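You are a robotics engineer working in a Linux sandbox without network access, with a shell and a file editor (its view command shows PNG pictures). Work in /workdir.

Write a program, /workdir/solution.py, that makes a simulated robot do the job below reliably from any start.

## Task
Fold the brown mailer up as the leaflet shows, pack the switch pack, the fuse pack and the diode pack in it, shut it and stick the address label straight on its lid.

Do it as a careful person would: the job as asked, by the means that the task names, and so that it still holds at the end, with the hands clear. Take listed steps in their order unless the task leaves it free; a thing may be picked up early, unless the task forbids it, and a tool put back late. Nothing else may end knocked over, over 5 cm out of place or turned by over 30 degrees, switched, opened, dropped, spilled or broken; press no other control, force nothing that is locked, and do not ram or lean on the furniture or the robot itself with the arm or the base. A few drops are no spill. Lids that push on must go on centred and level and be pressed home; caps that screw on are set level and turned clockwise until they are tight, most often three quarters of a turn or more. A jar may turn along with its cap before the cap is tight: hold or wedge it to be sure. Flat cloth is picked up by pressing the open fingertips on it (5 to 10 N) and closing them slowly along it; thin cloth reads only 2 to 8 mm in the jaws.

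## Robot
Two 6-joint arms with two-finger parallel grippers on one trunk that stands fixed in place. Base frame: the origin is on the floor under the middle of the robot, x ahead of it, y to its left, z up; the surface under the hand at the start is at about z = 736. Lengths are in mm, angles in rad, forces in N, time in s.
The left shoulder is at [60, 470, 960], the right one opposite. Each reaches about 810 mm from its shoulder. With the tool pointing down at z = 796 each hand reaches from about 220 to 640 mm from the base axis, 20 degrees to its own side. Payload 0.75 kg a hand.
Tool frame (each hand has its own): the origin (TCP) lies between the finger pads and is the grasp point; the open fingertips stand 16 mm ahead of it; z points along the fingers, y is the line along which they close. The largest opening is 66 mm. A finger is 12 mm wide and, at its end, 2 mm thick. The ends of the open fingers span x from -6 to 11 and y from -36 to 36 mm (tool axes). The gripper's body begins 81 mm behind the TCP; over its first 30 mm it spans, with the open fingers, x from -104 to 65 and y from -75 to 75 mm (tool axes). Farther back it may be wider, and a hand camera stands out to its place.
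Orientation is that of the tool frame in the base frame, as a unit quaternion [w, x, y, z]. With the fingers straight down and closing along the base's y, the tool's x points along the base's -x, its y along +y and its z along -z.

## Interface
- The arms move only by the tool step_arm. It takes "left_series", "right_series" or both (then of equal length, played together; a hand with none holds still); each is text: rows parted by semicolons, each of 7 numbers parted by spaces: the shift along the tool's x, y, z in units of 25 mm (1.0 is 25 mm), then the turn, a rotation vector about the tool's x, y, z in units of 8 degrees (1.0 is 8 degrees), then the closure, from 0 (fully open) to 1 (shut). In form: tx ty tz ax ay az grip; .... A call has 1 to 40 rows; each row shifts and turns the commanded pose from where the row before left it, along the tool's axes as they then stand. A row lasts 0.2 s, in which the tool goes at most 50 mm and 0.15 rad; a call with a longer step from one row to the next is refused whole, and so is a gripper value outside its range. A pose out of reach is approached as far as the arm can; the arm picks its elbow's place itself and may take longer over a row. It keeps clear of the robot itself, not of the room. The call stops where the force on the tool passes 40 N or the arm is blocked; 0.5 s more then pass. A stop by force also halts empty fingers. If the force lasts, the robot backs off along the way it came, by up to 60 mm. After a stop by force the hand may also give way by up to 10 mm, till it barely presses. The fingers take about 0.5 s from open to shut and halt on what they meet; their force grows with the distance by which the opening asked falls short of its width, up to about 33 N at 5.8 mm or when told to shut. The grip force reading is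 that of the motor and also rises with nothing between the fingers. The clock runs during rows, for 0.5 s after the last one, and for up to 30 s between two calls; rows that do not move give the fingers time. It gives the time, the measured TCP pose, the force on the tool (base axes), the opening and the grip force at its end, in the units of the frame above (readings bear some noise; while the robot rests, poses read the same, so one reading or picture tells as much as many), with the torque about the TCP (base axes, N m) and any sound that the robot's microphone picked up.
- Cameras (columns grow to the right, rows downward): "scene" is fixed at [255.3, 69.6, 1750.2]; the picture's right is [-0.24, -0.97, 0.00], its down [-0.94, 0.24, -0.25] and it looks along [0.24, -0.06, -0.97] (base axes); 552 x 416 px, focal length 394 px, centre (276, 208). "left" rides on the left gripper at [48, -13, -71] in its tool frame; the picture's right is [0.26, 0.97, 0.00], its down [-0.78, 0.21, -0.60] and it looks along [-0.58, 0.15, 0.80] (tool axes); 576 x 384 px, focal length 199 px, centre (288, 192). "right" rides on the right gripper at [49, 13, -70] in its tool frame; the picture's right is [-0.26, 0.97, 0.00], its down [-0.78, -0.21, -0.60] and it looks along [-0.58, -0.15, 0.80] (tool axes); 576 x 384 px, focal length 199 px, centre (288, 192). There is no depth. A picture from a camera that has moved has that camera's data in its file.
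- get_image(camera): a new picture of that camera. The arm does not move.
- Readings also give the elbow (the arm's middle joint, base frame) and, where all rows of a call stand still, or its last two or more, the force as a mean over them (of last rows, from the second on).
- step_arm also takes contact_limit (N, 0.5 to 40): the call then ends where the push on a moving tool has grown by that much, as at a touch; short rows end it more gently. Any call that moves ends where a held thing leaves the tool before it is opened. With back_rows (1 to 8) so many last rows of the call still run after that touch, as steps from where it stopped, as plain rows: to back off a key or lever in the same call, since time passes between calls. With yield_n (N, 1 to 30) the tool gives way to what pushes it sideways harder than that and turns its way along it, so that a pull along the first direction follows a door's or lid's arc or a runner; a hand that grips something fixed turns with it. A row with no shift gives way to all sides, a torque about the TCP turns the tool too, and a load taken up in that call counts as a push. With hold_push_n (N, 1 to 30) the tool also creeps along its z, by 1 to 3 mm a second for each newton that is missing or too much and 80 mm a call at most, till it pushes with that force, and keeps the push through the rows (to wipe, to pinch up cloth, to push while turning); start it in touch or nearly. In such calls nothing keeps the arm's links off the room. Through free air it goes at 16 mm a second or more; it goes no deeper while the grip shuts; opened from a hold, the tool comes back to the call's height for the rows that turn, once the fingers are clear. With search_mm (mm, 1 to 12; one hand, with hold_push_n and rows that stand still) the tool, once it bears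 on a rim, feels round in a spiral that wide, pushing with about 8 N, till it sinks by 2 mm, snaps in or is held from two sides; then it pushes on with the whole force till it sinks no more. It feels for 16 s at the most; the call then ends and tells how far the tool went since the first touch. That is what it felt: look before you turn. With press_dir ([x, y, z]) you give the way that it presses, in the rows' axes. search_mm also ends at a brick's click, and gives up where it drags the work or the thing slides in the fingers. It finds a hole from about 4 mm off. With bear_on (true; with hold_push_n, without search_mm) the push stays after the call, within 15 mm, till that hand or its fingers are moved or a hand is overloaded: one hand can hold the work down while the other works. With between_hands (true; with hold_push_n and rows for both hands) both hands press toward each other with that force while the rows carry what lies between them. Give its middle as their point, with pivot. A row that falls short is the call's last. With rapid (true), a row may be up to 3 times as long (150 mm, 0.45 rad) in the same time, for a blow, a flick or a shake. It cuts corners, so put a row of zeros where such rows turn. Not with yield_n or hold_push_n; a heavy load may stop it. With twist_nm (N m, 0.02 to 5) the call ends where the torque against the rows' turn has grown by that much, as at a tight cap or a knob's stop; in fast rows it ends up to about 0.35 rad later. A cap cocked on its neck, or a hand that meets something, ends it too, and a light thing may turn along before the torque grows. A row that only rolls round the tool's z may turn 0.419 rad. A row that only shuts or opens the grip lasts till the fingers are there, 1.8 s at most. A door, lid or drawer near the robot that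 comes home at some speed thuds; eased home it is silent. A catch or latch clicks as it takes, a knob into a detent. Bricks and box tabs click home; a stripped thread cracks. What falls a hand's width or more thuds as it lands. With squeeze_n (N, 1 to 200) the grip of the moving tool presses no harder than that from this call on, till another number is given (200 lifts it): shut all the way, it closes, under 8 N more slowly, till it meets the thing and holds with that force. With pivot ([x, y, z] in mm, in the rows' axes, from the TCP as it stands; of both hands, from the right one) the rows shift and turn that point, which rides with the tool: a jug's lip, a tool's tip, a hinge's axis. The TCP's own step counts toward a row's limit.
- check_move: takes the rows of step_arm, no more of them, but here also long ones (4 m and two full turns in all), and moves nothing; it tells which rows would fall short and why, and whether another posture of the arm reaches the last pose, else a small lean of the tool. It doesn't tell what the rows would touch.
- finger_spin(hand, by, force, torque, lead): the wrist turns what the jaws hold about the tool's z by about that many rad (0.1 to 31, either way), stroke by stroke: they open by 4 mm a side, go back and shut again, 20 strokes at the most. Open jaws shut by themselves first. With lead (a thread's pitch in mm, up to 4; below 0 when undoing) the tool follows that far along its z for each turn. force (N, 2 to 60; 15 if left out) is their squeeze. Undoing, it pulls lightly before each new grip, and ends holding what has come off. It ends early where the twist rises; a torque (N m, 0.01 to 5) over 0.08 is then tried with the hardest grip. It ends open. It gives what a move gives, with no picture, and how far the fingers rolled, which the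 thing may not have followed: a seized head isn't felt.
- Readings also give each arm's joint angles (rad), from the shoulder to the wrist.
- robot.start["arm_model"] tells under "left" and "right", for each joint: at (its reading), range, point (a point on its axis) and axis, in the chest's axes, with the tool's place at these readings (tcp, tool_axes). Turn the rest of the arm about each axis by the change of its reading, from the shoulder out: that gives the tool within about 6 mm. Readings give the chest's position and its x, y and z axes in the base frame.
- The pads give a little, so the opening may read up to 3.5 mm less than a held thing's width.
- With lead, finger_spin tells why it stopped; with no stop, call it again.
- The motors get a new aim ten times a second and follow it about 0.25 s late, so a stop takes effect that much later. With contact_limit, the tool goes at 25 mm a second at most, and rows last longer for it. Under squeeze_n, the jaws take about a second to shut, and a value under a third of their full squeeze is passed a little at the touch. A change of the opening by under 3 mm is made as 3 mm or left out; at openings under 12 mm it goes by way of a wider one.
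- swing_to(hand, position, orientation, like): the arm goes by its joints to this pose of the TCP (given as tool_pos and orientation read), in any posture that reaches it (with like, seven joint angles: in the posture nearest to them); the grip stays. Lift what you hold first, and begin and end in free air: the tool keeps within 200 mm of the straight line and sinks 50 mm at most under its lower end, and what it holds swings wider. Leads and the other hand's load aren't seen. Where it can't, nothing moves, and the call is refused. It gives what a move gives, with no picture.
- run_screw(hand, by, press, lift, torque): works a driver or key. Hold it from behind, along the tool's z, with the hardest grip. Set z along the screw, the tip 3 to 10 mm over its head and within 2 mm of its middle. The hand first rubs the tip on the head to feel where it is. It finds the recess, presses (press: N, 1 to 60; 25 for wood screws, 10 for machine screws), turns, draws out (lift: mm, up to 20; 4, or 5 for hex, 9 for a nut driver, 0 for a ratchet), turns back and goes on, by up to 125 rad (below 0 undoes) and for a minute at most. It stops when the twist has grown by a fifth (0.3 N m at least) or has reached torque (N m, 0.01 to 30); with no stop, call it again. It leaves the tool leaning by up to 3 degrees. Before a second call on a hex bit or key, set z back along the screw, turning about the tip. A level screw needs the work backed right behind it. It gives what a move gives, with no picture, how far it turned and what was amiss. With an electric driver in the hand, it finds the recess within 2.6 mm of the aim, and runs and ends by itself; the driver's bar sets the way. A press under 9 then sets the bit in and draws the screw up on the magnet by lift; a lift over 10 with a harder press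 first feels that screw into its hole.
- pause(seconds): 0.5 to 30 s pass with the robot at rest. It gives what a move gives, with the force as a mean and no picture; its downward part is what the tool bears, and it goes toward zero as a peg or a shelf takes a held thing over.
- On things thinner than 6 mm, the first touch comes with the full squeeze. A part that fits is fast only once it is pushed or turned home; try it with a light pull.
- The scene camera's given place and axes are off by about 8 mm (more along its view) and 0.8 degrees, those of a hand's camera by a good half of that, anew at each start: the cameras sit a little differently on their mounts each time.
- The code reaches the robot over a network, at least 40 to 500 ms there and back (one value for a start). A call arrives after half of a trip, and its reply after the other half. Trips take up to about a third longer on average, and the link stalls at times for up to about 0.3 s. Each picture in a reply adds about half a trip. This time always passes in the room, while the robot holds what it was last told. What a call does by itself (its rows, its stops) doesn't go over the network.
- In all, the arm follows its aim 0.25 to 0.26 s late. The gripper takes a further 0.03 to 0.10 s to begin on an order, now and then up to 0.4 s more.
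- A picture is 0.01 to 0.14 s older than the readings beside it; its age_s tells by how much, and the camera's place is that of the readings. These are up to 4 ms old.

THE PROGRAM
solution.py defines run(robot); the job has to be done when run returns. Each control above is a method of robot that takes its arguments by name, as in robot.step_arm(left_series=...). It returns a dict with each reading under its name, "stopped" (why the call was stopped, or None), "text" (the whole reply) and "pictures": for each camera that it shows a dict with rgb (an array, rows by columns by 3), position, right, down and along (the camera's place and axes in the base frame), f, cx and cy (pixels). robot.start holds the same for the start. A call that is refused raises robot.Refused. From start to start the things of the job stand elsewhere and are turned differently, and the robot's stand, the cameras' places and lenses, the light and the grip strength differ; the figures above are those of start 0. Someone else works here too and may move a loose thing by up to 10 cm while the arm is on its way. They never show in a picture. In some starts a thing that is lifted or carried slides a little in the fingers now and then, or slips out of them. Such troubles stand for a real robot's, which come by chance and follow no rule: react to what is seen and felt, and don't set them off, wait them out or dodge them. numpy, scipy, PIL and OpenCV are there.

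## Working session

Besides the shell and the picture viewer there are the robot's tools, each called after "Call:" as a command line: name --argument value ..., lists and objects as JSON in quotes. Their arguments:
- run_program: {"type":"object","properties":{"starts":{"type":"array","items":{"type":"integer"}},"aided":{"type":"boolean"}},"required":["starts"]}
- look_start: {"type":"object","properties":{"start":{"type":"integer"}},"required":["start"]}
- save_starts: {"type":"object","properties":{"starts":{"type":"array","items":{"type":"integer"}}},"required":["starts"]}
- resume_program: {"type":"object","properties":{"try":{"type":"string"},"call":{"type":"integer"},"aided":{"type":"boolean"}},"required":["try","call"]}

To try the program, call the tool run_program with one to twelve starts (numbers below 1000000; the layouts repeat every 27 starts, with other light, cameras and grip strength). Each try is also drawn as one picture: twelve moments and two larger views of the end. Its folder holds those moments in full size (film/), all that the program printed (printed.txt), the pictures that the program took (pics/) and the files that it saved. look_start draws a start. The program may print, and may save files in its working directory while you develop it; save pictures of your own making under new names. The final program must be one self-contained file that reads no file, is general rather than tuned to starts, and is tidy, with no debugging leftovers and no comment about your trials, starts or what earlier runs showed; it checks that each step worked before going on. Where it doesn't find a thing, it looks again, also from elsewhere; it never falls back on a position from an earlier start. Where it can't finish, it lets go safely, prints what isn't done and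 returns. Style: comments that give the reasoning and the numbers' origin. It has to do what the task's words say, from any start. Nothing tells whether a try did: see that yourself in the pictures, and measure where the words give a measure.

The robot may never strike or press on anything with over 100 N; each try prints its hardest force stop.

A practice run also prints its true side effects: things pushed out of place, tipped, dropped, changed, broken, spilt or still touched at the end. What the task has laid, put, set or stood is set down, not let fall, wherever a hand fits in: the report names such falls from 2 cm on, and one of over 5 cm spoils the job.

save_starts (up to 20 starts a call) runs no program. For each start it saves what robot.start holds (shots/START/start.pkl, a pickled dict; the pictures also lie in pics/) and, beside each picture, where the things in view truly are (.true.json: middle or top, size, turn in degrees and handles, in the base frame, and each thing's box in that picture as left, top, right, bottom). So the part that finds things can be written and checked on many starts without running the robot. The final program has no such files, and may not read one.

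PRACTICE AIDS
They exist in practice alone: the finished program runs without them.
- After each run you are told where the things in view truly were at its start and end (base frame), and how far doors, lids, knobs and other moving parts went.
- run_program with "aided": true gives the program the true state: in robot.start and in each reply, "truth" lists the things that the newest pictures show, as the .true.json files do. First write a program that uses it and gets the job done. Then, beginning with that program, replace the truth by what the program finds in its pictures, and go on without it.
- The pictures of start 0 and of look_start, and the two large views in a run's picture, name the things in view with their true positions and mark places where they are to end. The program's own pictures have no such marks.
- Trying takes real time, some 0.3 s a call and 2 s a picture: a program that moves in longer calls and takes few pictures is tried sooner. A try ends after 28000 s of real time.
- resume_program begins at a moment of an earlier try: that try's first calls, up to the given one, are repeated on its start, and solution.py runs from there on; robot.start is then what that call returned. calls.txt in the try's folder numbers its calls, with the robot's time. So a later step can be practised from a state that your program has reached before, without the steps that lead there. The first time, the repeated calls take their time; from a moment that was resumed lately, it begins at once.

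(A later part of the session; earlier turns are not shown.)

View /workdir/start0/pics/000_scene.png

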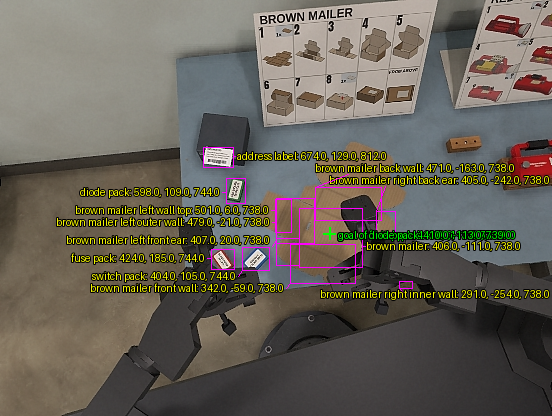

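```bash
cd /workdir; cat > src/58_planning.py <<'EOF'
# ---------------------------------------------------------------------------
# Planning: which arm, which way, and where the mailer has to lie for it
# ---------------------------------------------------------------------------
# A task is one stroke, or two for the two hands (the second mostly holds the
# mailer down).  A station is a pose of the mailer on the table.

Part = namedtuple('Part', 'arm stroke way')


def way_costs(room, arm, stroke, stations):
    """How awkward each way of the stroke is for the arm, by station and way; inf if it cannot be done."""
    wrists = np.array([apply(key.tool, -HAND * Z) for key in stroke.keys], np.float32)
    shoulders = apply(inverse(stations), arm.shoulder).astype(np.float32)
    station, way = np.nonzero(np.all([norm(w - shoulders[:, None]) < 598 for w in wrists], 0))
    strain, before = np.zeros(len(way)), None
    for key in stroke.keys:
        tool = stations[station] @ key.tool[way]
        q = arm.solve(tool)
        tip = apply(tool, fingertip(stroke.ways.finger[way], key.gap))
        # Each of these is 1 at its limit and 0 where there is room to spare.
        tight = [1 - joint_margin(q) / 0.12,
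                 (35 - room.clearance(moved_balls(tool, hand_balls(key.gap)[SPARSE]))) / 25,
                 (abs(q - (q if before is None else before)).max(-1) - 0.5) / 0.4,
                 (40 - room.from_edge[room.cells(tip)]) / 25 * (tip[:, 2] < room.table_z + 8)]
        strain = np.max([strain, *tight], 0)
        station, way, strain, before = (values[strain < 1] for values in (station, way, strain, q))
    costs = np.full((len(stations), len(stroke.ways.cost)), np.inf)
    # The arms were calibrated with the forearm rolled by up to 1.6 rad.
    costs[station, way] = stroke.ways.cost[way] + 4 * strain ** 2 + 0.3 * before[:, 3] ** 2
    return costs


def swept_balls(arm, stroke, ways, station):
    """The room that the arm takes in the course of each of these ways."""
    keys = stroke.keys[::-1][::1 + len(stroke.keys) // 8]
    return np.concatenate([arm.balls(arm.solve(station @ key.tool[ways]), key.gap, SPARSE) for key in keys], -2)


def cheapest(costs, count):
    order = np.argsort(costs)[:count]
    return order[np.isfinite(costs[order])]


def pair_up(arms, task, costs, stations, spread=0.0):
    """The cheapest ways that keep the arms clear of each other at all these stations, and their
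    spots at least the spread apart.  Gives the cost and the parts."""
    ways = [cheapest(c, count) for c, count in zip(costs, (40, 80))]
    if not all(map(len, ways)):
        return np.inf, None
    if len(task) == 1:
        return costs[0].min(), [Part(arms[0], task[0], ways[0][0])]
    total = costs[0][ways[0], None] + costs[1][ways[1]]
    total[norm(task[0].ways.spot[ways[0], None] - task[1].ways.spot[ways[1]]) < spread] = np.inf
    first, second = ([swept_balls(*part, station).astype(np.float32) for station in stations]
                     for part in zip(arms, task, ways))
    best = (np.inf, None)
    for k, row in enumerate(total):
        worth = np.flatnonzero(row < best[0])
        if len(worth):
            apart = np.min([balls_apart(a[k], b[worth]) for a, b in zip(first, second)], 0)
            row = row[worth] + np.where(apart > 10, 4 * np.maximum((35 - apart) / 25, 0) ** 2, np.inf)
            if row.min() < best[0]:
                best = (row.min(), list(map(Part, arms, task, (ways[0][k], ways[1][worth[row.argmin()]]))))
    return best


def cast_task(room, arms, task, station):
    """Share a task out among the arms.  Gives the cost and the parts."""
    return min((pair_up(order, task, [way_costs(room, *part, station[None])[0] for part in zip(order, task)], [station])
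                for order in (arms, arms[::-1])), key=lambda option: option[0])


class Stations:
    """A grid of stations, and the shortest way to slide the mailer to each of them."""

    TICKS = np.arange(200, 621, 20.0), np.arange(-420, 161, 20.0), np.arange(0, 360, 10.0)
    LEVER = 2.5  # mm of sliding that a degree of turning counts as

    def __init__(self, room, mailer):
        self.room, self.start = room, mailer.pose
        x, y, yaw = np.meshgrid(*self.TICKS, indexing='ij')
        self.poses = lying(x, y, room.table_z, yaw).reshape(-1, 4, 4)
        self.crowding = np.concatenate([room.crowding(mailer, part) for part in np.array_split(self.poses, 30)])
        toll = np.where(self.crowding < 1, 1 + 30 * self.crowding ** 2, np.inf)
        index = np.arange(x.size).reshape(x.shape)
        links = []
        for step in itertools.product((-1, 0, 1), repeat=3):
            a, b = index.ravel(), np.roll(index, step, (0, 1, 2)).ravel()
            length = self.apart(self.poses[a], self.poses[b])
            links.append(np.c_[a, b, length * np.where(length > 0, toll[b], 0)][length < 40])
        near = np.flatnonzero(self.apart(self.poses, self.start) < 36)
        links.append(np.c_[np.full(len(near), x.size), near, (self.apart(self.poses[near], self.start) + 1) * toll[near]])
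        a, b, length = np.concatenate(links).T
        use = np.isfinite(length) & (length > 0)
        graph = sparse.csr_matrix((length[use], (a[use].astype(int), b[use].astype(int))), (x.size + 1,) * 2)
        effort, self.previous = sparse.csgraph.dijkstra(graph, indices=x.size, return_predecessors=True)
        self.effort = effort[:-1]

    @classmethod
    def apart(cls, a, b):
        return np.hypot(norm(a[..., :2, 3] - b[..., :2, 3]), cls.LEVER * wrap(yaw_of(a) - yaw_of(b)))

    def track(self, goal):
        """The poses on the way from the start to a station."""
        if goal == len(self.poses):
            return self.start[None]
        return np.concatenate([self.track(self.previous[goal]), self.poses[[goal]]])

    def best_for(self, arms, tasks, random):
        """The track to a station that serves the first of the tasks and as many as possible of those after it."""
        open_to = np.flatnonzero(np.isfinite(self.effort))
        stations = random.permutation(open_to)[:1500]
        costs = self.effort[stations] / 200 + 6 * self.crowding[stations] ** 2
        rounds = []
        for task in tasks:
            alone = np.array([[way_costs(self.room, arm, stroke.thinned(60), self.poses[stations]).min(1, initial=np.inf)
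                               for stroke in task] for arm in arms])
            costs = costs + (alone[:, 0] + alone[::-1, 1:].sum(1)).min(0)
            keep = cheapest(costs, 400)
            if not len(keep):
                break
            stations, costs = stations[keep], costs[keep]
            rounds.append((task, stations, costs))
        # So far each arm was taken by itself; the best few stations now have to pass the full test.
        served = {}
        for _, stations, _ in rounds:
            for station in stations[[k * k for k in range(8) if k * k < len(stations)]]:
                if station not in served:
                    costs = (cast_task(self.room, arms, task, self.poses[station])[0] for task, _, _ in rounds)
                    gains = np.cumsum([9 - cost for cost in itertools.takewhile(np.isfinite, costs)])
                    served[station] = max(gains, default=-np.inf) - self.effort[station] / 200 - 6 * self.crowding[station] ** 2
        if max(served.values(), default=-np.inf) == -np.inf:
            raise Setback('there is no place on the table where the arms can do this')
        return self.track(max(served, key=served.get))
EOF
python3 - <<'EOF'
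import re
def sub(f,a,b):
    s=open(f).read(); assert a in s,(f,a); open(f,'w').write(s.replace(a,b))
sub('src/30_kinematics.py','''# The balls from the thick end of the fingers back; they suffice for coarse checks.
BULK = slice(24, None)''','''# The fingers' tips, middles and roots and the hand's body; they suffice for coarse checks.
SPARSE = np.r_[4, 7, 16, 19, 24:39]''')
sub('src/35_arms.py','''    def balls(self, q, gap):
        frames = link_frames(self.shoulder, q)
        return np.concatenate([moved_balls(self.foot @ frames[-1], hand_balls(gap)),''','''    def balls(self, q, gap, which=slice(None)):
        frames = link_frames(self.shoulder, q)
        return np.concatenate([moved_balls(self.foot @ frames[-1], hand_balls(gap)[which]),''')
sub('src/55_strokes.py','''    def single(self''','''    def thinned(self, count):
        """A copy with no more than that many ways, cheap ones by preference."""
        kept = np.argsort(self.ways.cost + np.random.default_rng(0).uniform(0, 3, len(self.ways.cost)))[:count]
        thin = copy.copy(self)
        thin.ways, thin.keys = some(self.ways, kept), [key._replace(tool=key.tool[kept]) for key in self.keys]
        return thin

    def single(self''')
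sub('src/00_head.py','import itertools','import copy\nimport itertools')
sub('src/00_head.py','from scipy.spatial','from scipy.sparse.csgraph import dijkstra\nfrom scipy.spatial')
sub('src/58_planning.py','sparse.csgraph.dijkstra','dijkstra')
s=open('src/50_room.py').read()
s+='''
    def crowding(self, mailer, stations):
        """How badly the mailer, in its present shape, lies at these stations: from 0 (well) to 1 (not at all)."""
        rim = apply(mailer.at(np.eye(4)).frames[EDGE_PANEL], EDGE_POINT)[::3]
        rim = moved_balls(stations, np.c_[rim, np.zeros(len(rim))])
        raised = rim[:, rim[0, :, 2] > self.table_z + 25]
        corners = moved_balls(stations, np.c_[PANELS['bottom'].outline, np.zeros((4, 2))])
        tight = [(35 - self.clearance(rim, ('things', 'large things', 'feeder'))) / 30,
                 np.minimum((20 - self.clearance(rim, ('packs',))) / 20, 0.95),  # a pack may at worst be nudged
                 self.off_table[self.cells(corners)].max(1) / 45,
                 self.off_table[self.cells(rim)].max(1) / 400]
        if raised.size:
            tight.append((30 - self.clearance(raised, ('plate', 'label', 'leaflets'))) / 25)
        return np.max(tight, 0)
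'''
open('src/50_room.py','w').write(s)
EOF
python3 build.py; cat dev/t5.py; python3 -c "
from lib import *
print(len(hand_balls(0)))
for r in (0,90,180,270): print(r, leaning(0,45,r)[:3,:3].round(2).T)
"
```

```text
from util import *
out=pickle.load(open('dev/t1.pkl','rb')); ims=[]; raw=[]
for s,M in((7,lying(353.1,-141.1,740.6,-96.37)),(2,lying(330,-116.35,746.3,-85.68))):
    T=truth(s); m=T['brown mailer']; M=lying(*m['centre'][:2],M[2,3],m['yaw'])
    for n,h,S in[(k,16,.2) for k in PACKS]+[('address label',75.5,.5)]:
        P=lying(*T[n]['centre'][:2],M[2,3]+h,T[n]['yaw']); best=[]
        for d in out[s,'left']+out[s,'right']:
            v=View.__new__(View); v.pose=M@d['C']; v.focal=d['pic']['f']; v.centre=np.array([287.5,191.5]); u=v.project(P[:3,3])
            if 50<u[0]<520 and 30<u[1]<230: best.append((norm(v.eye-P[:3,3])**2/(v.eye[2]-P[2,3]),v,d))
        _,v,d=min(best,key=lambda b:b[0]); t=(np.arange(400)-200)*S
        G=apply(P,np.stack([*np.meshgrid(t,-t+(50 if h>20 else 0)),np.zeros((400,400))],-1)); im=cv2.remap(d['pic']['rgb'],v.project(G).astype(np.float32),None,cv2.INTER_CUBIC)
        k=int(10/S); im[::k,::4]=255,0,255; im[::4,::k]=255,0,255; ims.append(im); print(n,apply(inverse(P),v.eye))
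grid(ims,4)
39
0 [[-0.71  0.    0.71]
 [ 0.    1.    0.  ]
 [-0.71  0.   -0.71]]
90 [[-0.   -1.    0.  ]
 [-0.71  0.    0.71]
 [-0.71  0.   -0.71]]
180 [[ 0.71 -0.   -0.71]
 [-0.   -1.    0.  ]
 [-0.71  0.   -0.71]]
270 [[ 0.    1.   -0.  ]
 [ 0.71 -0.   -0.71]
 [-0.71  0.   -0.71]]
```

```bash
cd /workdir; cat > src/65_handling.py <<'EOF'
# ---------------------------------------------------------------------------
# Handling the mailer
# ---------------------------------------------------------------------------

# Card grips the table about as hard as it is pressed on it, and a fingertip grips card a little better.
HOLDING_FORCE, DRAGGING_FORCE = 16.0, 11.0


def lying_spots(shape):
    """The middles of the panels that lie flat on the table, on their top face."""
    return [shape.corners(name).mean(0) * LEVEL + CARD * Z for name in NAMES
            if shape.corners(name)[:, 2].max() < 5 and 'top' not in name]


class Handler(Bench):
    def keys(self, part):
        """A part's keys in the room, for the mailer as it is known now."""
        pose = self.mailer.pose
        return [key._replace(tool=pose @ key.tool, push=rotate(pose, key.push))
                for key in part.stroke.single(part.way, self.shape)]

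    def path(self, part, keys):
        path = Path(part.arm)
        for key in keys:
            path.line(key.tool, key.speed, fingertip(part.stroke.ways.finger[part.way], key.gap), key.gap, key.push)
            path.wait(key.wait)
        return path

    def approach(self, parts):
        """Bring the hands to their first keys.  Tells whether the mailer still lies where it did."""
        firsts = {part.arm: self.keys(part)[0] for part in parts}
        self.travel({**{arm: (PARKED, OPEN) for arm in self.rig.arms},
                     **{arm: (arm.solve(key.tool), key.gap) for arm, key in firsts.items()}})
        before = self.mailer.pose
        self.look(*firsts)
        return Stations.apart(before, self.mailer.pose) < 12

    def engage(self, task, later=()):
        """Make ready for a task, sliding the mailer if need be to where it and later ones can be done."""
        later = iter(later)
        for _ in range(8):
            cost, parts = cast_task(self.room, self.rig.arms, task, self.mailer.pose)
            if cost > 7:
                later, tasks = itertools.tee(later)
                track = Stations(self.room, self.mailer).best_for(self.rig.arms, itertools.chain([task], tasks), self.random)
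                if not parts or Stations.apart(track[0], track[-1]) > 25:
                    self.slide(track)
                    continue
            if self.approach(parts):
                return parts
        raise Setback('the mailer does not get to where it can be worked on')

    def press(self, parts, force):
        """Bring pressing fingertips down on the card."""
        tools = [self.keys(part)[-1].tool for part in parts]
        self.rig.move(*[Path(part.arm).line(shift(6 * Z) @ tool).wait() for part, tool in zip(parts, tools)])
        self.rig.settle(*[part.arm for part in parts], within=2.5)
        self.rig.move(*[Path(part.arm).line(tool, 20).wait(0.4, push=-force * Z) for part, tool in zip(parts, tools)])

    def lift_off(self, *arms):
        """Take the load off where the hands are, then draw them back."""
        self.rig.move(*[Path(arm).through([arm.joints()], push=NO_PUSH).by(8 * Z, 40)
                        .line(shift(25 * Z) @ arm.tool() @ shift(-20 * Z)) for arm in arms])

    def slide(self, track):
        """Slide the mailer along the track, taking a new hold whenever the arms can go no farther."""
        for _ in range(8):
            pose = self.mailer.pose
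            if Stations.apart(pose, track[-1]) < 12:
                return
            track = np.concatenate([[pose], track[min(Stations.apart(track, pose).argmin() + 1, len(track) - 1):]])
            parts, count = self.hold_for(track)
            if self.approach(parts):
                self.drag(parts, np.concatenate([[self.mailer.pose], track[1:count]]))
                self.look(*[part.arm for part in parts])

    def hold_for(self, track):
        """The hold with which the mailer gets farthest along the track, and to which pose."""
        task = [pressing(self.shape, lying_spots(self.shape))] * 2
        costs = [np.maximum.accumulate(way_costs(self.room, arm, task[0], track)) for arm in self.rig.arms]
        for limit, count in itertools.product((5, 20), range(len(track), 1, -1)):
            cost, parts = pair_up(self.rig.arms, task, [c[count - 1] for c in costs], track[:count][::-3], 170)
            if cost < limit:
                return parts, count
        raise Setback('the arms find no hold to slide the mailer by')

    def drag(self, parts, track):
        holds = [inverse(track[0]) @ self.keys(part)[-1].tool for part in parts]
        self.press(parts, DRAGGING_FORCE)
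        poses = np.concatenate([between(a, b, np.linspace(0, 1, int(Stations.apart(a, b) / 12) + 2)[1:])
                                for a, b in zip(track, track[1:])])
        self.rig.move(*[Path(part.arm).through(part.arm.solve(poses @ hold)) for part, hold in zip(parts, holds)])
        self.mailer = self.mailer.at(track[-1])
        self.lift_off(*[part.arm for part in parts])
EOF
cat > dev/t6.py <<'EOF'
from util import *
import gzip
def offline(f,cls=None):
    st=pickle.load(gzip.open(f'/workdir/runs/{f}.gz'))
    cls=cls or Handler
    b=cls.__new__(cls); b.rig=Rig.__new__(Rig); b.rig.arms=[Arm.__new__(Arm) for _ in range(2)]; b.rig.left,b.rig.right=b.rig.arms
    for a,d in zip(b.rig.arms,st['arms']): a.__dict__.update(d)
    b.rig.__dict__.update(st['rig']); b.mailer=Mailer(st['pose'],st['angles']); b.room=Room.__new__(Room); b.room.__dict__.update(st['room']); b.__dict__.update(st['rest'])
    return b
def ps(p): return f'({p[0,3]:.0f},{p[1,3]:.0f})/{yaw_of(p):.0f}'
if __name__=='__main__':
    b=offline('024_start1/state_52'); s=b.shape; T=time.time
    t=T(); t1=[prying(s,'tuck',(-30,0,30)),pressing(s,[(x,y,3) for x in(-45,45) for y in (0,85,140)])]; print(T()-t,[len(k.ways.cost) for k in t1])
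    s=s.bent({'tuck':17}); goal={'back wall':65,'lid':38,'tuck':20}
    t=T(); t2=[sweeping(s,'tuck',scooping('tuck',spots_on('tuck',45,(-30,0,30)),range(-45,46,15),(32,42)),goal,OPEN,lead=10,rubbing=('tuck',),back_to=.3),pressing(s,[(x,y,3) for x in(-138,-70,0,70,138) for y in (-35,)],[s.bent(goal)])]; print(T()-t,[len(k.ways.cost) for k in t2])
    t=T(); print(cast_task(b.room,b.rig.arms,t1,b.mailer.pose)[0],T()-t)
    t=T(); S=Stations(b.room,b.mailer); print(T()-t,np.isfinite(S.effort).sum(),b.room.crowding(b.mailer,b.mailer.pose[None]))
    t=T(); tr=S.best_for(b.rig.arms,[t1,t2],b.random); print(T()-t,[ps(p) for p in tr],[cast_task(b.room,b.rig.arms,k,tr[-1])[0] for k in(t1,t2)])
    t=T(); parts,c=b.hold_for(tr); print(T()-t,c,[p.stroke.ways.spot[p.way] for p in parts])
EOF
python3 build.py; python3 dev/t6.py
```

```text
0.03940916061401367 [42, 936]
0.0554499626159668 [84, 463]
inf 0.008693695068359375
0.9482462406158447 8286 [0.]
1.9395523071289062 ['(411,-193)/-116', '(400,-180)/-120', '(400,-160)/-130', '(400,-140)/-140', '(400,-140)/-150', '(380,-140)/-150'] [np.float64(1.3852599207307195), np.float64(0.3490836869802818)]
0.12914419174194336 6 [array([-107. ,  -81.3,    3. ]), array([ 99.2, 151.8,   3. ])]
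```

```bash
cd /workdir; cat >> src/65_handling.py <<'EOF'

    def perform(self, parts):
        """Make the first part's stroke while the other hand, if it has a part, holds the mailer down."""
        self.press(parts[1:], HOLDING_FORCE)
        keys = self.keys(parts[0])
        self.rig.move(self.path(parts[0], keys[:2]).wait())
        self.rig.settle(parts[0].arm, within=1.5)
        self.rig.move(self.path(parts[0], keys[2:]))
        self.lift_off(*[part.arm for part in parts[1:]])

    def pry(self, parts):
        """As perform, but the fingertip first feels for the table: it has to take the card's edge low down."""
        worker, rig = parts[0].arm, self.rig
        self.press(parts[1:], HOLDING_FORCE)
        _, beside, *rest = self.keys(parts[0])
        rig.move(Path(worker).line(shift(6 * Z) @ beside.tool).wait())
        rig.settle(worker)
        rig.move(Path(worker).line(beside.tool, 15).wait(push=-4 * Z).wait())
        felt = shift((worker.tool()[2, 3] - beside.tool[2, 3] + 0.6) * Z)
        rig.move(self.path(parts[0], [key._replace(tool=felt @ key.tool) for key in (beside, *rest)]))
        self.lift_off(parts[1].arm)
EOF
python3 - <<'EOF'
def sub(f,a,b):
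    s=open(f).read(); assert a in s,(f,a); open(f,'w').write(s.replace(a,b))
sub('src/55_strokes.py','''[key(angle, 0, speed=speed) for angle in np.linspace(goal / 3, goal, 3)]''','''[key(0, 0, speed=4)] + [key(angle, 0, speed=speed) for angle in np.linspace(goal / 3, goal, 3)]''')
EOF
cat > dev/ed.py <<'EOF'
def sub(f,a,b):
    import glob
    f=glob.glob(f'/workdir/src/{f}*.py')[0] if f[0].isdigit() else '/workdir/'+f
    s=open(f).read(); assert s.count(a)==1,(f,a,s.count(a)); open(f,'w').write(s.replace(a,b))
EOF
cat >> dev/hooks.py <<'EOF'
def ps(p): return f'({p[0,3]:.1f},{p[1,3]:.1f})/{yaw_of(p):.1f}'
def wstr(p):
    w=p.stroke.ways; a=w.axes[p.way]; z=-a[:3,2]; az=heading(z); el=np.degrees(np.arcsin(np.clip(z[2],-1,1))); r=-yaw_of(inverse(leaning(az,el,0))@a)%360
    return f'{p.arm.name[0].upper()}@{w.spot[p.way].round().astype(int).tolist()} az{az:.0f} el{el:.0f} r{r:.0f}'.replace(', ',',')
def tipm(b,arm,finger=0,gap=OPEN): return apply(inverse(b.mailer.pose)@arm.tool(),fingertip(finger,gap))
def fm(b,arm): return rotate(inverse(b.mailer.pose),arm.reading('wrist_force')).round()
def trace(cls,name,show):
    f=getattr(cls,name)
    def g(self,*a,**k):
        r=f(self,*a,**k); t=show(self,r,*a,**k)
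        if t: log(name,t)
        return r
    setattr(cls,name,g)
EOF
cat > dev/aid.py <<'EOF'
_view=Rig.view
def _aided_view(self,arm=None):
    v=_view(self,arm)
    if B.mailer is not None: B.mailer=B.mailer.bent(SPY.angles())
    return v
Rig.view=_aided_view
trace(Bench,'look',lambda b,r,*a:f'{ps(b.mailer.pose)} n{r} | {SPY.tstr()}')
trace(Handler,'drag',lambda b,r,parts,track:f'{[wstr(p) for p in parts]} -> {ps(track[-1])}')
trace(Handler,'engage',lambda b,r,*a:f'{[wstr(p) for p in r]}')
def begin(robot,cls):
    global B
    B=b=cls(Spy(robot))
    if robot.start['time']>1: load(b)
    else:
        b.rig.move(*[Path(a).through(joint_line(a.q,PARKED)) for a in b.rig.arms])
        log('scatter',b.calibrate(),ps(b.mailer.pose),b.rig.table_z,SPY.tstr()); save(b,'cal')
    return b
def run(robot):
    try: main(robot)
    except Exception: log(traceback.format_exc()[-900:])
    raise SystemExit('test')
EOF
cat > dev/x_back.py <<'EOF'
def t_pry(s): return [prying(s,'tuck',(-30,0,30)),pressing(s,[(x,y,3) for x in(-45,45) for y in (0,85,140)])]
def t_sw1(s):
    goal={'back wall':65,'lid':38,'tuck':20}
    return [sweeping(s,'tuck',scooping('tuck',spots_on('tuck',48,(-30,0,30)),range(-45,46,15),(32,42)),goal,OPEN,lead=12,rubbing=('tuck',),back_to=.3),pressing(s,[(x,y,3) for x in(-138,-70,0,70,138) for y in (-35,)],[s.bent(goal)])]
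def t_sw2(s):
    goal={'back wall':162}
    return [sweeping(s,'back wall',all_ways(spots_on('back wall',52,(-50,0,50)),range(0,181,15),(40,50,60),(90,135,180,225,270)),goal,0,dwell=20,back_to=.35),pressing(s,[(x,y,3) for x in(-138,138) for y in (-35,0,35)],[s.bent(goal)])]
def main(robot):
    b=begin(robot,Handler)
    s=b.shape
    parts=b.engage(t_pry(s),[t_sw1(s.bent({'tuck':17}))]); save(b,'engaged')
    b.pry(parts); b.look(*b.rig.arms); save(b,'pried')
    if b.mailer.angles['tuck']<10: return
    parts=b.engage(t_sw1(b.shape)); b.perform(parts); b.look(*b.rig.arms); save(b,'swept')
    log([len(k.ways.cost) for k in t_sw2(b.shape)])
EOF
echo 024_start1/state_52 > dev/resume.txt; python3 build.py dev/aid.py dev/x_back.py; tail -3 runs/024_start1/calls.txt | cut -c1-200
```

```text
50 116.4 s get_image
51 121.0 s step_arm
52 121.8 s get_image
```

Call:
resume_program --try "024_start1" --call 52 --aided true

```text
start 1: the program crashed; ended at 122 s after 0 calls; force stops 0; side effects: none; picture: runs/025_start1/film.png
truly, at the start (base frame, mm): brown mailer middle [408.0, -194.0, 744.0], turned -116.0 degrees; switch pack middle [297.0, 167.0, 751.0], turned -8.0 degrees; brown mailer inside top [412.0, -196.0, 746.0], turned -116.0 degrees; fuse pack middle [301.0, -8.0, 751.0], turned -22.0 degrees; diode pack middle [427.0, 106.0, 751.0], turned -116.0 degrees; address label middle [508.0, 169.0, 818.0], turned -57.0 degrees; brown mailer left front ear middle [379.0, -66.0, 744.0], turned to -0.0 degrees (shut 90.0, open 0.0); brown mailer front wall middle [334.0, -158.0, 744.0], turned to 0.0 degrees (shut 90.0, open 0.0); brown mailer right front ear middle [291.0, -251.0, 744.0], turned to -0.0 degrees (shut 90.0, open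 0.0); brown mailer left inner wall middle [488.0, -28.0, 744.0], turned to -0.0 degrees (shut 90.0, open 0.0); label feeder middle [558.0, 202.0, 780.0], turned -57.0 degrees; brown mailer left wall top middle [473.0, -59.0, 744.0], turned to -0.0 degrees (shut 90.0, open 0.0); brown mailer right outer wall middle [359.0, -298.0, 744.0], turned to -0.0 degrees (shut 90.0, open 0.0); brown mailer left outer wall middle [458.0, -90.0, 744.0], turned to -0.0 degrees (shut 90.0, open 0.0); brown mailer right wall top middle [344.0, -329.0, 744.0], turned to -0.0 degrees (shut 90.0, open 0.0); brown mailer right inner wall middle [329.0, -360.0, 744.0], turned to -0.0 degrees (shut 90.0, open 0.0)
truly, at the end (base frame, mm): brown mailer middle [408.0, -194.0, 744.0], turned -116.0 degrees; switch pack middle [297.0, 167.0, 751.0], turned -8.0 degrees; brown mailer inside top [412.0, -196.0, 746.0], turned -116.0 degrees; fuse pack middle [301.0, -8.0, 751.0], turned -22.0 degrees; diode pack middle [427.0, 106.0, 751.0], turned -116.0 degrees; address label middle [508.0, 169.0, 818.0], turned -57.0 degrees; thumb screw middle [512.0, -589.0, 801.0], turned -82.0 degrees; brown mailer right inner wall middle [329.0, -360.0, 744.0], turned to -0.0 degrees (shut 90.0, open 0.0); brown mailer right wall top middle [344.0, -329.0, 744.0], turned to -0.0 degrees (shut 90.0, open 0.0); brown mailer right outer wall middle [359.0, -298.0, 744.0], turned to -0.0 degrees (shut 90.0, open 0.0); brown mailer right back ear middle [438.0, -322.0, 744.0], turned to 0.0 degrees (shut 90.0, open 0.0); brown mailer right lid wing middle [515.0, -351.0, 744.0], turned to 0.0 degrees (shut 90.0, open 0.0); brown mailer right front ear middle [291.0, -251.0, 744.0], turned to -0.0 degrees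 (shut 90.0, open 0.0); case cover middle [539.0, -688.0, 802.0], turned -82.0 degrees; grip clip middle [582.0, -646.0, 786.0], turned -82.0 degrees; thumb screw middle [530.0, -730.0, 801.0], turned -82.0 degrees
truly, parts that move: brown mailer left front ear turns from 90 (shut) to 0 (open) degrees: -0 at the start, -0 to -0 on the way, -0 at the end; brown mailer front wall turns from 90 (shut) to 0 (open) degrees: 0 at the start, 0 to 0 on the way, 0 at the end; brown mailer right front ear turns from 90 (shut) to 0 (open) degrees: -0 at the start, -0 to -0 on the way, -0 at the end; brown mailer left inner wall turns from 90 (shut) to 0 (open) degrees: -0 at the start, -0 to -0 on the way, -0 at the end; brown mailer left wall top turns from 90 (shut) to 0 (open) degrees: -0 at the start, -0 to -0 on the way, -0 at the end; brown mailer right outer wall turns from 90 (shut) to 0 (open) degrees: -0 at the start, -0 to -0 on the way, -0 at the end; brown mailer left outer wall turns from 90 (shut) to 0 (open) degrees: -0 at the start, -0 to -0 on the way, -0 at the end; brown mailer right wall top turns from 90 (shut) to 0 (open) degrees: -0 at the start, -0 to -0 on the way, -0 at the end
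test
```

```bash
cd /workdir; cat runs/025_start1/log.txt; cat runs/025_start1/printed.txt
```

```text
0 122s Traceback (most recent call last):
  File "solution.py", line 1552, in run
    try: main(robot)
         ~~~~^^^^^^^
  File "solution.py", line 1563, in main
    b=begin(robot,Handler)
  File "solution.py", line 1545, in begin
    B=b=cls(Spy(robot))
        ~~~^^^^^^^^^^^^
  File "solution.py", line 1201, in __init__
    self.rig = Rig(robot)
               ~~~^^^^^^^
  File "solution.py", line 479, in __init__
    self.left, self.right = self.arms = [Arm(name, robot.start) for name in SHOULDER]
                                         ~~~^^^^^^^^^^^^^^^^^^^
  File "solution.py", line 375, in __init__
    self.nominal_mount = inverse(self.reported()) @ camera_pose(reply['pictures'][name])
                                                                ~~~~~~~~~~~~~~~~~^^^^^^
KeyError: 'left'

test
```

```bash
cd /workdir; python3 - <<'EOF'
import sys; sys.path.insert(0,'dev')
from ed import sub
sub('dev/aid.py','''    B=b=cls(Spy(robot))
    if robot.start['time']>1: load(b)
    else:
''','''    if robot.start['time']>1:
        B=b=cls.__new__(cls); b.rig=Rig.__new__(Rig); b.rig.robot=Spy(robot); b.rig.left,b.rig.right=b.rig.arms=[Arm.__new__(Arm) for _ in range(2)]; load(b)
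    else:
        B=b=cls(Spy(robot))
''')
EOF
cat > dev/mock.py <<'EOF'
"""dry run of solution.py from a saved state, without physics or pictures: python3 dev/mock.py [state]"""
import sys,os,gzip,pickle; sys.path.insert(0,'/workdir')
os.makedirs('/tmp/mock',exist_ok=True); os.chdir('/tmp/mock')
import solution as S, numpy as np
f=sys.argv[1] if len(sys.argv)>1 else open('/workdir/dev/resume.txt').read().split()[0]
st=pickle.load(gzip.open(f'/workdir/runs/{f}.gz'))
class R:
    start=st['arms'][0]['reply']; Refused=KeyError
def move(self,*paths,**k):
    for p in paths:
        if p.rows:
            for r in p.rows: p.arm.command(r)
    S.SPY.t+=.2*max([len(p.rows) for p in paths],default=0)+1; S.SPY.n+=1
S.Rig.move=move; S.Rig.settle=lambda *a,**k:None; S.Rig.pause=lambda *a:None; S.Arm.joints=lambda s:s.q
S.Bench.look=lambda s,*a,**k:S.log('look',S.ps(s.mailer.pose),S.astr(s.mailer.angles)); S.MOCK=True; S.save=lambda *a:None
_perf=S.Handler.perform; _pry=S.Handler.pry
def after(f):
    def g(b,parts,*a,**k):
        keys=b.keys(parts[0]); A=dict(b.mailer.angles); r=f(b,parts,*a,**k)
        if b.mailer.angles==A:
            b.mailer=b.mailer.bent({n:max(A[n],.585*(max(42*(f is _pry and n in k.touching) or k.shape.angles[n] for k in keys)-12)) for n in A})
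        return r
    return g
S.Handler.perform=after(_perf); S.Handler.pry=after(_pry)
try: S.run(R)
except SystemExit: pass
print(open('log.txt').read())
EOF
cat > go.sh <<'EOF'
#!/bin/bash
# go.sh tail state : build and dry-run
cd /workdir; [ -n "$2" ] && echo "${@:2}" > dev/resume.txt; python3 build.py dev/aid.py dev/$1.py && python3 dev/mock.py | tail -${N:-14} | cut -c1-200
EOF
chmod +x go.sh; ./go.sh x_back
```

```text
53 128s look (411.2,-193.1)/-115.6 
57 139s drag ['L@[0,-97,3] az-90 el54 r225', 'R@[0,83,3] az-150 el68 r225'] -> (380.0,-180.0)/170.0
57 139s look (380.0,-180.0)/170.0 
58 144s look (380.0,-180.0)/170.0 
58 144s engage ['R@[-30,271,0] az90 el52 r90', 'L@[45,0,3] az-60 el54 r135']
64 156s look (380.0,-180.0)/170.0 tuck18
65 159s look (380.0,-180.0)/170.0 tuck18
65 159s engage ['R@[30,262,0] az90 el42 r90', 'L@[70,-35,3] az-60 el54 r180']
70 178s look (380.0,-180.0)/170.0 B31 lid15 tuck18
70 178s [0, 496]
```

Call:
resume_program --try "024_start1" --call 52 --aided true

```text
start 1: the program crashed; ended at 264 s after 95 calls; force stops 0; side effects: none; picture: runs/026_start1/film.png
truly, at the start (base frame, mm): brown mailer middle [408.0, -194.0, 744.0], turned -116.0 degrees; switch pack middle [297.0, 167.0, 751.0], turned -8.0 degrees; brown mailer inside top [412.0, -196.0, 746.0], turned -116.0 degrees; fuse pack middle [301.0, -8.0, 751.0], turned -22.0 degrees; diode pack middle [427.0, 106.0, 751.0], turned -116.0 degrees; address label middle [508.0, 169.0, 818.0], turned -57.0 degrees; brown mailer left front ear middle [379.0, -66.0, 744.0], turned to -0.0 degrees (shut 90.0, open 0.0); brown mailer front wall middle [334.0, -158.0, 744.0], turned to 0.0 degrees (shut 90.0, open 0.0); brown mailer right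 front ear middle [291.0, -251.0, 744.0], turned to -0.0 degrees (shut 90.0, open 0.0); brown mailer left inner wall middle [488.0, -28.0, 744.0], turned to -0.0 degrees (shut 90.0, open 0.0); label feeder middle [558.0, 202.0, 780.0], turned -57.0 degrees; brown mailer left wall top middle [473.0, -59.0, 744.0], turned to -0.0 degrees (shut 90.0, open 0.0); brown mailer right outer wall middle [359.0, -298.0, 744.0], turned to -0.0 degrees (shut 90.0, open 0.0); brown mailer left outer wall middle [458.0, -90.0, 744.0], turned to -0.0 degrees (shut 90.0, open 0.0); brown mailer right wall top middle [344.0, -329.0, 744.0], turned to -0.0 degrees (shut 90.0, open 0.0); brown mailer right inner wall middle [329.0, -360.0, 744.0], turned to -0.0 degrees (shut 90.0, open 0.0)
truly, at the end (base frame, mm): brown mailer middle [374.0, -186.0, 744.0], turned 174.0 degrees; switch pack middle [297.0, 167.0, 751.0], turned -8.0 degrees; brown mailer inside top [373.0, -190.0, 746.0], turned 174.0 degrees; fuse pack middle [301.0, -8.0, 751.0], turned -22.0 degrees; diode pack middle [427.0, 106.0, 751.0], turned -116.0 degrees; address label middle [508.0, 169.0, 818.0], turned -57.0 degrees; brown mailer right outer wall middle [259.0, -173.0, 744.0], turned to 0.0 degrees (shut 90.0, open 0.0); brown mailer front wall middle [383.0, -104.0, 744.0], turned to 0.0 degrees (shut 90.0, open 0.0); brown mailer right front ear middle [280.0, -94.0, 744.0], turned to 0.0 degrees (shut 90.0, open 0.0); brown mailer tuck flap middle [347.0, -427.0, 744.0], turned to -0.2 degrees (shut 90.0, open 0.0); brown mailer right wall top middle [225.0, -170.0, 744.0], turned to -0.0 degrees (shut 90.0, open 0.0); brown mailer back wall middle [365.0, -269.0, 744.0], turned to -0.0 degrees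 (shut 90.0, open 0.0); brown mailer right back ear middle [263.0, -256.0, 744.0], turned to 0.1 degrees (shut 90.0, open 0.0); brown mailer right inner wall middle [191.0, -166.0, 744.0], turned to -0.0 degrees (shut 90.0, open 0.0); brown mailer lid middle [356.0, -349.0, 744.0], turned to 0.1 degrees (shut 90.0, open 0.0); brown mailer left front ear middle [484.0, -116.0, 744.0], turned to 0.1 degrees (shut 90.0, open 0.0)
truly, parts that move: brown mailer left front ear turns from 90 (shut) to 0 (open) degrees: -0 at the start, -0 to 0.1 on the way, 0.1 at the end; brown mailer front wall turns from 90 (shut) to 0 (open) degrees: 0 at the start, 0 to 0 on the way, 0 at the end; brown mailer right front ear turns from 90 (shut) to 0 (open) degrees: -0 at the start, -0 to -0 on the way, 0 at the end; brown mailer left inner wall turns from 90 (shut) to 0 (open) degrees: -0 at the start, -0 to -0 on the way, -0 at the end; brown mailer left wall top turns from 90 (shut) to 0 (open) degrees: -0 at the start, -0 to -0 on the way, -0 at the end; brown mailer right outer wall turns from 90 (shut) to 0 (open) degrees: -0 at the start, -0 to -0 on the way, 0 at the end; brown mailer left outer wall turns from 90 (shut) to 0 (open) degrees: -0 at the start, -0 to -0 on the way, 0 at the end; brown mailer right wall top turns from 90 (shut) to 0 (open) degrees: -0 at the start, -0 to -0 on the way, -0 at the end
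test
```

```bash
cd /workdir; cat runs/026_start1/log.txt
```

```text
56 132s look (411.3,-193.1)/-115.6 n483 | M[408, -194, 744]/-116/0 
61 144s drag ['L@[0,-97,3] az-90 el54 r225', 'R@[0,83,3] az-150 el68 r225'] -> (380.0,-180.0)/170.0
64 144s look (393.7,-192.8)/-157.1 n407 | M[390, -194, 744]/-157/0 
69 156s look (393.3,-192.8)/-157.1 n377 | M[390, -194, 744]/-157/0 
74 166s drag ['L@[0,-97,3] az-60 el68 r225', 'R@[0,83,3] az-150 el68 r135'] -> (380.0,-180.0)/170.0
77 166s look (389.5,-190.1)/-169.8 n357 | M[386, -191, 744]/-170/0 
82 177s look (389.1,-190.1)/-169.8 n416 | M[386, -191, 744]/-170/0 
90 190s drag ['L@[0,-97,3] az-60 el68 r135', 'R@[0,83,3] az-150 el68 r225'] -> (380.0,-180.0)/170.0
93 190s look (384.4,-184.7)/-177.1 n423 | M[381, -185, 744]/-177/0 
97 200s look (384.1,-184.6)/-177.1 n410 | M[381, -185, 744]/-177/0 
101 207s drag ['L@[0,-97,3] az-60 el68 r135', 'R@[0,164,3] az-150 el68 r135'] -> (380.0,-180.0)/170.0
104 207s look (380.2,-184.1)/177.8 n414 | M[377, -185, 744]/178/0 
108 210s look (380.3,-183.7)/177.9 n411 | M[377, -185, 744]/178/0 
113 218s drag ['L@[0,-97,3] az-60 el68 r135', 'R@[0,164,3] az-150 el68 r135'] -> (380.0,-180.0)/170.0
116 218s look (377.1,-185.4)/174.6 n404 | M[374, -186, 744]/175/0 
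120 228s look (377.2,-185.1)/174.7 n415 | M[374, -186, 744]/175/0 
125 236s drag ['L@[0,-97,3] az-60 el68 r135', 'R@[0,164,3] az-150 el68 r225'] -> (380.0,-180.0)/170.0
128 236s look (376.3,-183.1)/173.7 n399 | M[373, -184, 744]/174/0 
132 243s look (375.4,-183.5)/173.7 n466 | M[373, -184, 744]/174/0 
132 243s engage ['R@[0,271,0] az90 el52 r90', 'L@[45,0,3] az-60 el54 r225']
132 243s SAVED engaged
147 262s look (376.4,-185.0)/173.9 n501 | M[374, -186, 744]/174/0 
147 262s SAVED pried
```

```bash
cd /workdir; cat > dev/tr.py <<'EOF'
"""python3 dev/tr.py run/state first last [finger] : tips and forces in the mailer frame of that state"""
from t6 import *
b=offline(sys.argv[1]); run=sys.argv[5] if len(sys.argv)>5 else sys.argv[1].split('/')[0]; M=inverse(b.mailer.pose)
for e in entries(run):
    if int(sys.argv[2])<=e['n']<=int(sys.argv[3]) and 'left_tool_pos' in e:
        o=[]
        for a in b.rig.arms:
            a.reply=e; T=M@a.tool(); g=a.reading('gripper_width'); P=apply(T,[[x,y*g/2,TIP_Z] for x in TIP_X for y in(-1,1)])
            f=-np.sign(T[2,1]); o+=[a.name[0],np.r_[apply(T,fingertip(f,g))[:2],P[:,2].min()],f'g{g:.1f}',rotate(M,a.reading('wrist_force')).round().astype(int)]
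        print(e['n'],*o)
EOF
python3 dev/tr.py 026_start1/state_132 133 147;  python3 dev/tr.py 026_start1/state_132 57 61
```

```text
133 l [40.5 -2.5 12.5] g0.0 [ 11 -20   4] r [  2.5 275.1  30.9] g66.0 [-11   2  -6]
134 l [39.6 -1.8  7.5] g0.0 [ 10 -18   6] r [  2.5 275.1  30.9] g66.0 [-10   2  -6]
135 l [39.  -1.   8.4] g0.0 [ 11 -18   4] r [  2.5 275.1  30.9] g66.0 [-10   1  -6]
136 l [39.   0.4  3.1] g0.0 [ 13 -21  24] r [  2.5 275.1  30.9] g66.0 [-10   3  -6]
137 l [38.9  0.5  3.1] g0.0 [ 11 -20  22] r [  2.9 269.9   4.8] g66.0 [-2  2  5]
138 l [38.9  0.5  3.1] g0.0 [ 11 -20  24] r [  2.2 270.5   3.8] g66.0 [ 2  1 -5]
139 l [38.9  0.5  3.1] g0.0 [ 11 -20  23] r [ -3.4 270.7   7.3] g66.0 [ 2 -1 -9]
140 l [38.9  0.5  3.1] g0.0 [ 11 -19  23] r [ -3.5 270.9   8.3] g66.0 [-9  2 -6]
141 l [38.9  0.6  3.1] g0.0 [ 11 -20  23] r [  2.  270.5   7.3] g66.0 [-10   3  -7]
142 l [38.7  0.6  3. ] g0.0 [  8 -14  22] r [  1.7 269.9   3.6] g64.8 [16  4 23]
143 l [38.7  0.8  3.1] g0.0 [  9 -16  23] r [  0.5 281.7  82.8] g66.0 [  2  -3 -10]
144 l [44.  -9.1 43.1] g0.0 [-13  21  -5] r [  0.5 281.8  82.9] g66.0 [ 2 -2 -9]
57 l [ 49.4 -30.    7. ] g0.0 [  8 -19   5] r [-118.5   36.2    8.6] g0.0 [-3 -3  3]
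58 l [ 49.1 -29.    9.4] g0.0 [ 4 -9 -2] r [-118.5   36.2    8.5] g0.0 [-4 -3  4]
59 l [ 50.1 -29.4   3.1] g0.0 [  5 -14  15] r [-120.2   36.7    3.3] g0.0 [ 3  3 18]
60 l [  0.9 -90.5   3.3] g0.0 [15 -8 18] r [-4.1 84.   3.8] g0.0 [-16  -6   4]
61 l [   3.9 -103.    35.2] g0.0 [-14  13  -7] r [-9.8 80.9 44.5] g0.0 [ 2  2 -8]
```

View /workdir/runs/026_start1/pics/145_scene.png

```text
The path /workdir/runs/026_start1/pics/145_scene.png does not exist. Please provide a valid path.
```

```bash
cd /workdir; cat > dev/t7.py <<'EOF'
from t6 import *
b=offline('026_start1/state_132')
def tau(a):
    q=backward(a.shoulder,a.reported()); F=a.reading('wrist_force'); T=a.reading('ft_torque'); fr=link_frames(a.shoulder,q); p=fr[-1][:3,3]
    return q,np.array([rotate(f,ax)@(np.cross(p-f[:3,3],F)/1000+T) for f,ax in zip(fr,(Z,Y,Y,Z,Y,Z))])
if __name__=='__main__':
  for a,rg in((b.rig.right,range(133,144)),(b.rig.left,range(133,137))):
    for e in entries('026_start1'):
        if e['n'] in rg:
            a.reply=e; q,t=tau(a); print(e['n'],(q*1000).round(1),t.round(2))
  parts=cast_task(b.room,b.rig.arms,[prying(b.shape,'tuck',(-30,0,30)),pressing(b.shape,[(x,y,3) for x in(-45,45) for y in (0,85,140)])],b.mailer.pose)[1]
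  a=b.rig.right; print((a.solve(shift(6*Z)@b.keys(parts[0])[1].tool)-a.zero)*1000); print(a.lag*1000)
EOF
python3 dev/t7.py; ls runs/026_start1/pics | tail -4
```

```text
133 [-354.1  511.3 2138.6  920.6  917.  -902. ] [-1.   0.1 -3.6  0.9 -1.8 -0. ]
134 [-354.1  511.3 2138.6  920.6  917.  -902. ] [-0.9  0.3 -3.4  0.8 -1.7 -0. ]
135 [-354.1  511.3 2138.6  920.6  917.  -902. ] [-0.8  0.3 -3.4  0.8 -1.6 -0. ]
136 [-354.1  511.3 2138.6  920.6  917.  -902. ] [-1.1  0.4 -3.3  0.7 -1.8 -0. ]
137 [-335.   597.4 2143.1  993.3  851.3 -989.8] [-0.7 -1.7 -1.6  0.4  0.3 -0. ]
138 [-332.7  598.8 2142.4  992.9  844.1 -991.1] [-0.   1.9  1.4 -0.7 -0.2 -0.1]
139 [-334.1  596.2 2125.1  985.1  860.  -983.8] [ 0.4  2.5  1.5 -0.7 -0.9 -0.1]
140 [-333.7  591.4 2126.6  984.1  859.1 -981.4] [-1.3  0.2 -3.4  0.8 -1.7  0.1]
141 [-332.9  586.  2144.3  986.1  849.7 -982.5] [-1.2  0.3 -3.4  0.6 -1.8 -0.1]
142 [-336.   604.9 2138.1  995.6  850.4 -991.6] [-0.1 -3.1  4.6 -1.5  3.2  0.3]
143 [-366.9  346.1 2110.9  807.  1042.4 -741.8] [ 0.9  2.6  2.4 -0.6 -0.5 -0. ]
133 [-1150.4  1310.    614.1   -34.6   612.4  -797.7] [ 0.4  1.1  4.2  0.1  3.  -0. ]
134 [-1150.6  1324.2   603.4   -30.1   606.8  -798.6] [-0.1  0.5  3.7 -0.1  3.1 -0.1]
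135 [-1150.5  1324.6   601.2   -30.2   604.3  -800.4] [ 0.   1.1  4.  -0.   3.1 -0. ]
136 [-1153.4  1343.4   580.8   -18.5   607.6  -815. ] [ -0.6 -12.   -3.2  -0.2   1.   -0. ]
[-339.8  580.9 2162.1  984.3  840.6 2145.3]
[[  0.  -22.   -6.   -6.   -6.4  -2. ]
 [  2.    3.8  14.    2.    3.    6. ]]
170_left.json
170_left.png
171_right.json
171_right.png
```

```bash
cd /workdir; cat > dev/t8.py <<'EOF'
from util import *
for run in('005_start7','005_start2'):
    L=pickle.load(open(f'runs/{run}/log.pkl','rb'))
    if run[-1]=='7': print(L[3].keys())
    for h in('left','right'):
        rows=[];prev=None
        for l in L:
            r=l.get('r',l)
            if h+'_tool_pos' not in r: continue
            T=pose_of(Rotation.from_quat(np.roll(r[h+'_orientation'],-1)).as_matrix(),r[h+'_tool_pos']); q=backward(SHOULDER[h],T); c=backward(SHOULDER[h],pose_of(l['cmd'][h][1],l['cmd'][h][0]))
            if prev is not None and abs(c-prev).max()>.01 and r[h+'_joint angles'][5]>.2: rows.append(np.r_[q,(c-q)*1000,c-prev])
            prev=c
        R=np.array(rows); q,lag,d=R[:,:6],R[:,6:12],R[:,12:]
        fr=link_frames(SHOULDER[h],q); AX=(Z,Y,Y,Z,Y,Z)
        pts=[(apply(fr[1],[0,0,200]),.8,1),(apply(fr[2],[0,0,170]),.75,2),(apply(fr[6],[-10,0,-120]),.9,5)]
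        G=np.stack([sum(m*9.81*dot(rotate(fr[j],AX[j]),np.cross(p-fr[j][:,:3,3],-Z))/1000*(j<=k) for p,m,k in pts) for j in range(6)],1)
        print(run,h,len(R))
        for j in range(6):
            ok=abs(d[:,j])>.05; s=np.sign(d[ok,j]); g=G[ok,j]; A=np.c_[s*0+1,s,g,s*abs(g)][:,:2 if j in(0,5) else 4]; x=np.linalg.lstsq(A,lag[ok,j],rcond=None)[0]
            print(' ',j,x.round(1),'res',(lag[ok,j]-A@x).std().round(2),'simple',(lag[ok,j]-A[:,:2]@np.linalg.lstsq(A[:,:2],lag[ok,j],rcond=None)[0]).std().round(2),'g',g.min().round(1),g.max().round(1))
EOF
python3 dev/t8.py
```

```text
dict_keys(['n', 'cam', 'pic', 'truth', 'cmd', 'read'])Traceback (most recent call last):
  File "/workdir/dev/t8.py", line 13, in <module>
    R=np.array(rows); q,lag,d=R[:,:6],R[:,6:12],R[:,12:]
                              ~^^^^^^
IndexError: too many indices for array: array is 1-dimensional, but 2 were indexed
```

```bash
cd /workdir; sed -i "s/r=l.get('r',l)/r=l['read']/" dev/t8.py; python3 dev/t8.py
```

```text
dict_keys(['n', 'cam', 'pic', 'truth', 'cmd', 'read'])
005_start7 left 46
  0 [-0.8  2.6] res 1.35 simple 1.35 g 0.0 0.0
  1 [15.5  3.  -3.2  2.3] res 3.06 simple 5.0 g 5.9 10.1
  2 [-1.7  9.9  0.3 -0.9] res 5.17 simple 5.18 g 3.1 4.2
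  3 [-6.1  4.7  5.6 -3.6] res 4.57 simple 4.73 g -0.4 0.5
  4 [-2.8  2.7 -1.   7.1] res 5.21 simple 5.26 g -0.2 0.4
  5 [1.2 2.8] res 4.58 simple 4.58 g -0.1 0.1
005_start7 right 48
  0 [0.3 2.3] res 2.79 simple 2.79 g 0.0 0.0
  1 [ 8.8 13.7 -2.4  0.6] res 2.52 simple 4.15 g 3.5 9.7
  2 [-4.4  7.   2.4 -0.5] res 4.16 simple 4.19 g 2.8 3.9
  3 [ 1.   1.7 24.4  9.4] res 5.29 simple 6.02 g -0.4 0.4
  4 [-1.   3.8  7.8  7.1] res 3.06 simple 3.17 g -0.3 0.3
  5 [2.4 4. ] res 6.8 simple 6.8 g -0.1 0.0
005_start2 left 46
  0 [-1.5  2.6] res 1.36 simple 1.36 g 0.0 0.0
  1 [30.  25.  -4.9 -0.4] res 3.08 simple 4.87 g 5.9 10.0
  2 [-29.6  33.7   8.4  -7.5] res 6.75 simple 6.93 g 3.1 4.2
  3 [-3.9  2.4  4.8 -3.4] res 3.56 simple 3.71 g -0.4 0.5
  4 [-3.3 -0.1 -0.6  8.6] res 4.89 simple 4.98 g -0.2 0.4
  5 [0.1 3.8] res 3.53 simple 3.53 g -0.1 0.1
005_start2 right 48
  0 [2.2 1.6] res 3.71 simple 3.71 g 0.0 0.0
  1 [16.7 20.  -3.1 -0.3] res 3.22 simple 5.1 g 3.5 9.7
  2 [-17.4  29.2   5.6  -6.6] res 5.56 simple 5.75 g 2.9 4.0
  3 [-3.1  0.8 29.4 15.1] res 5.9 simple 6.6 g -0.4 0.4
  4 [-1.2  2.  23.3 23. ] res 4.8 simple 5.4 g -0.3 0.3
  5 [8.4 3.3] res 7.16 simple 7.16 g -0.1 0.0
```

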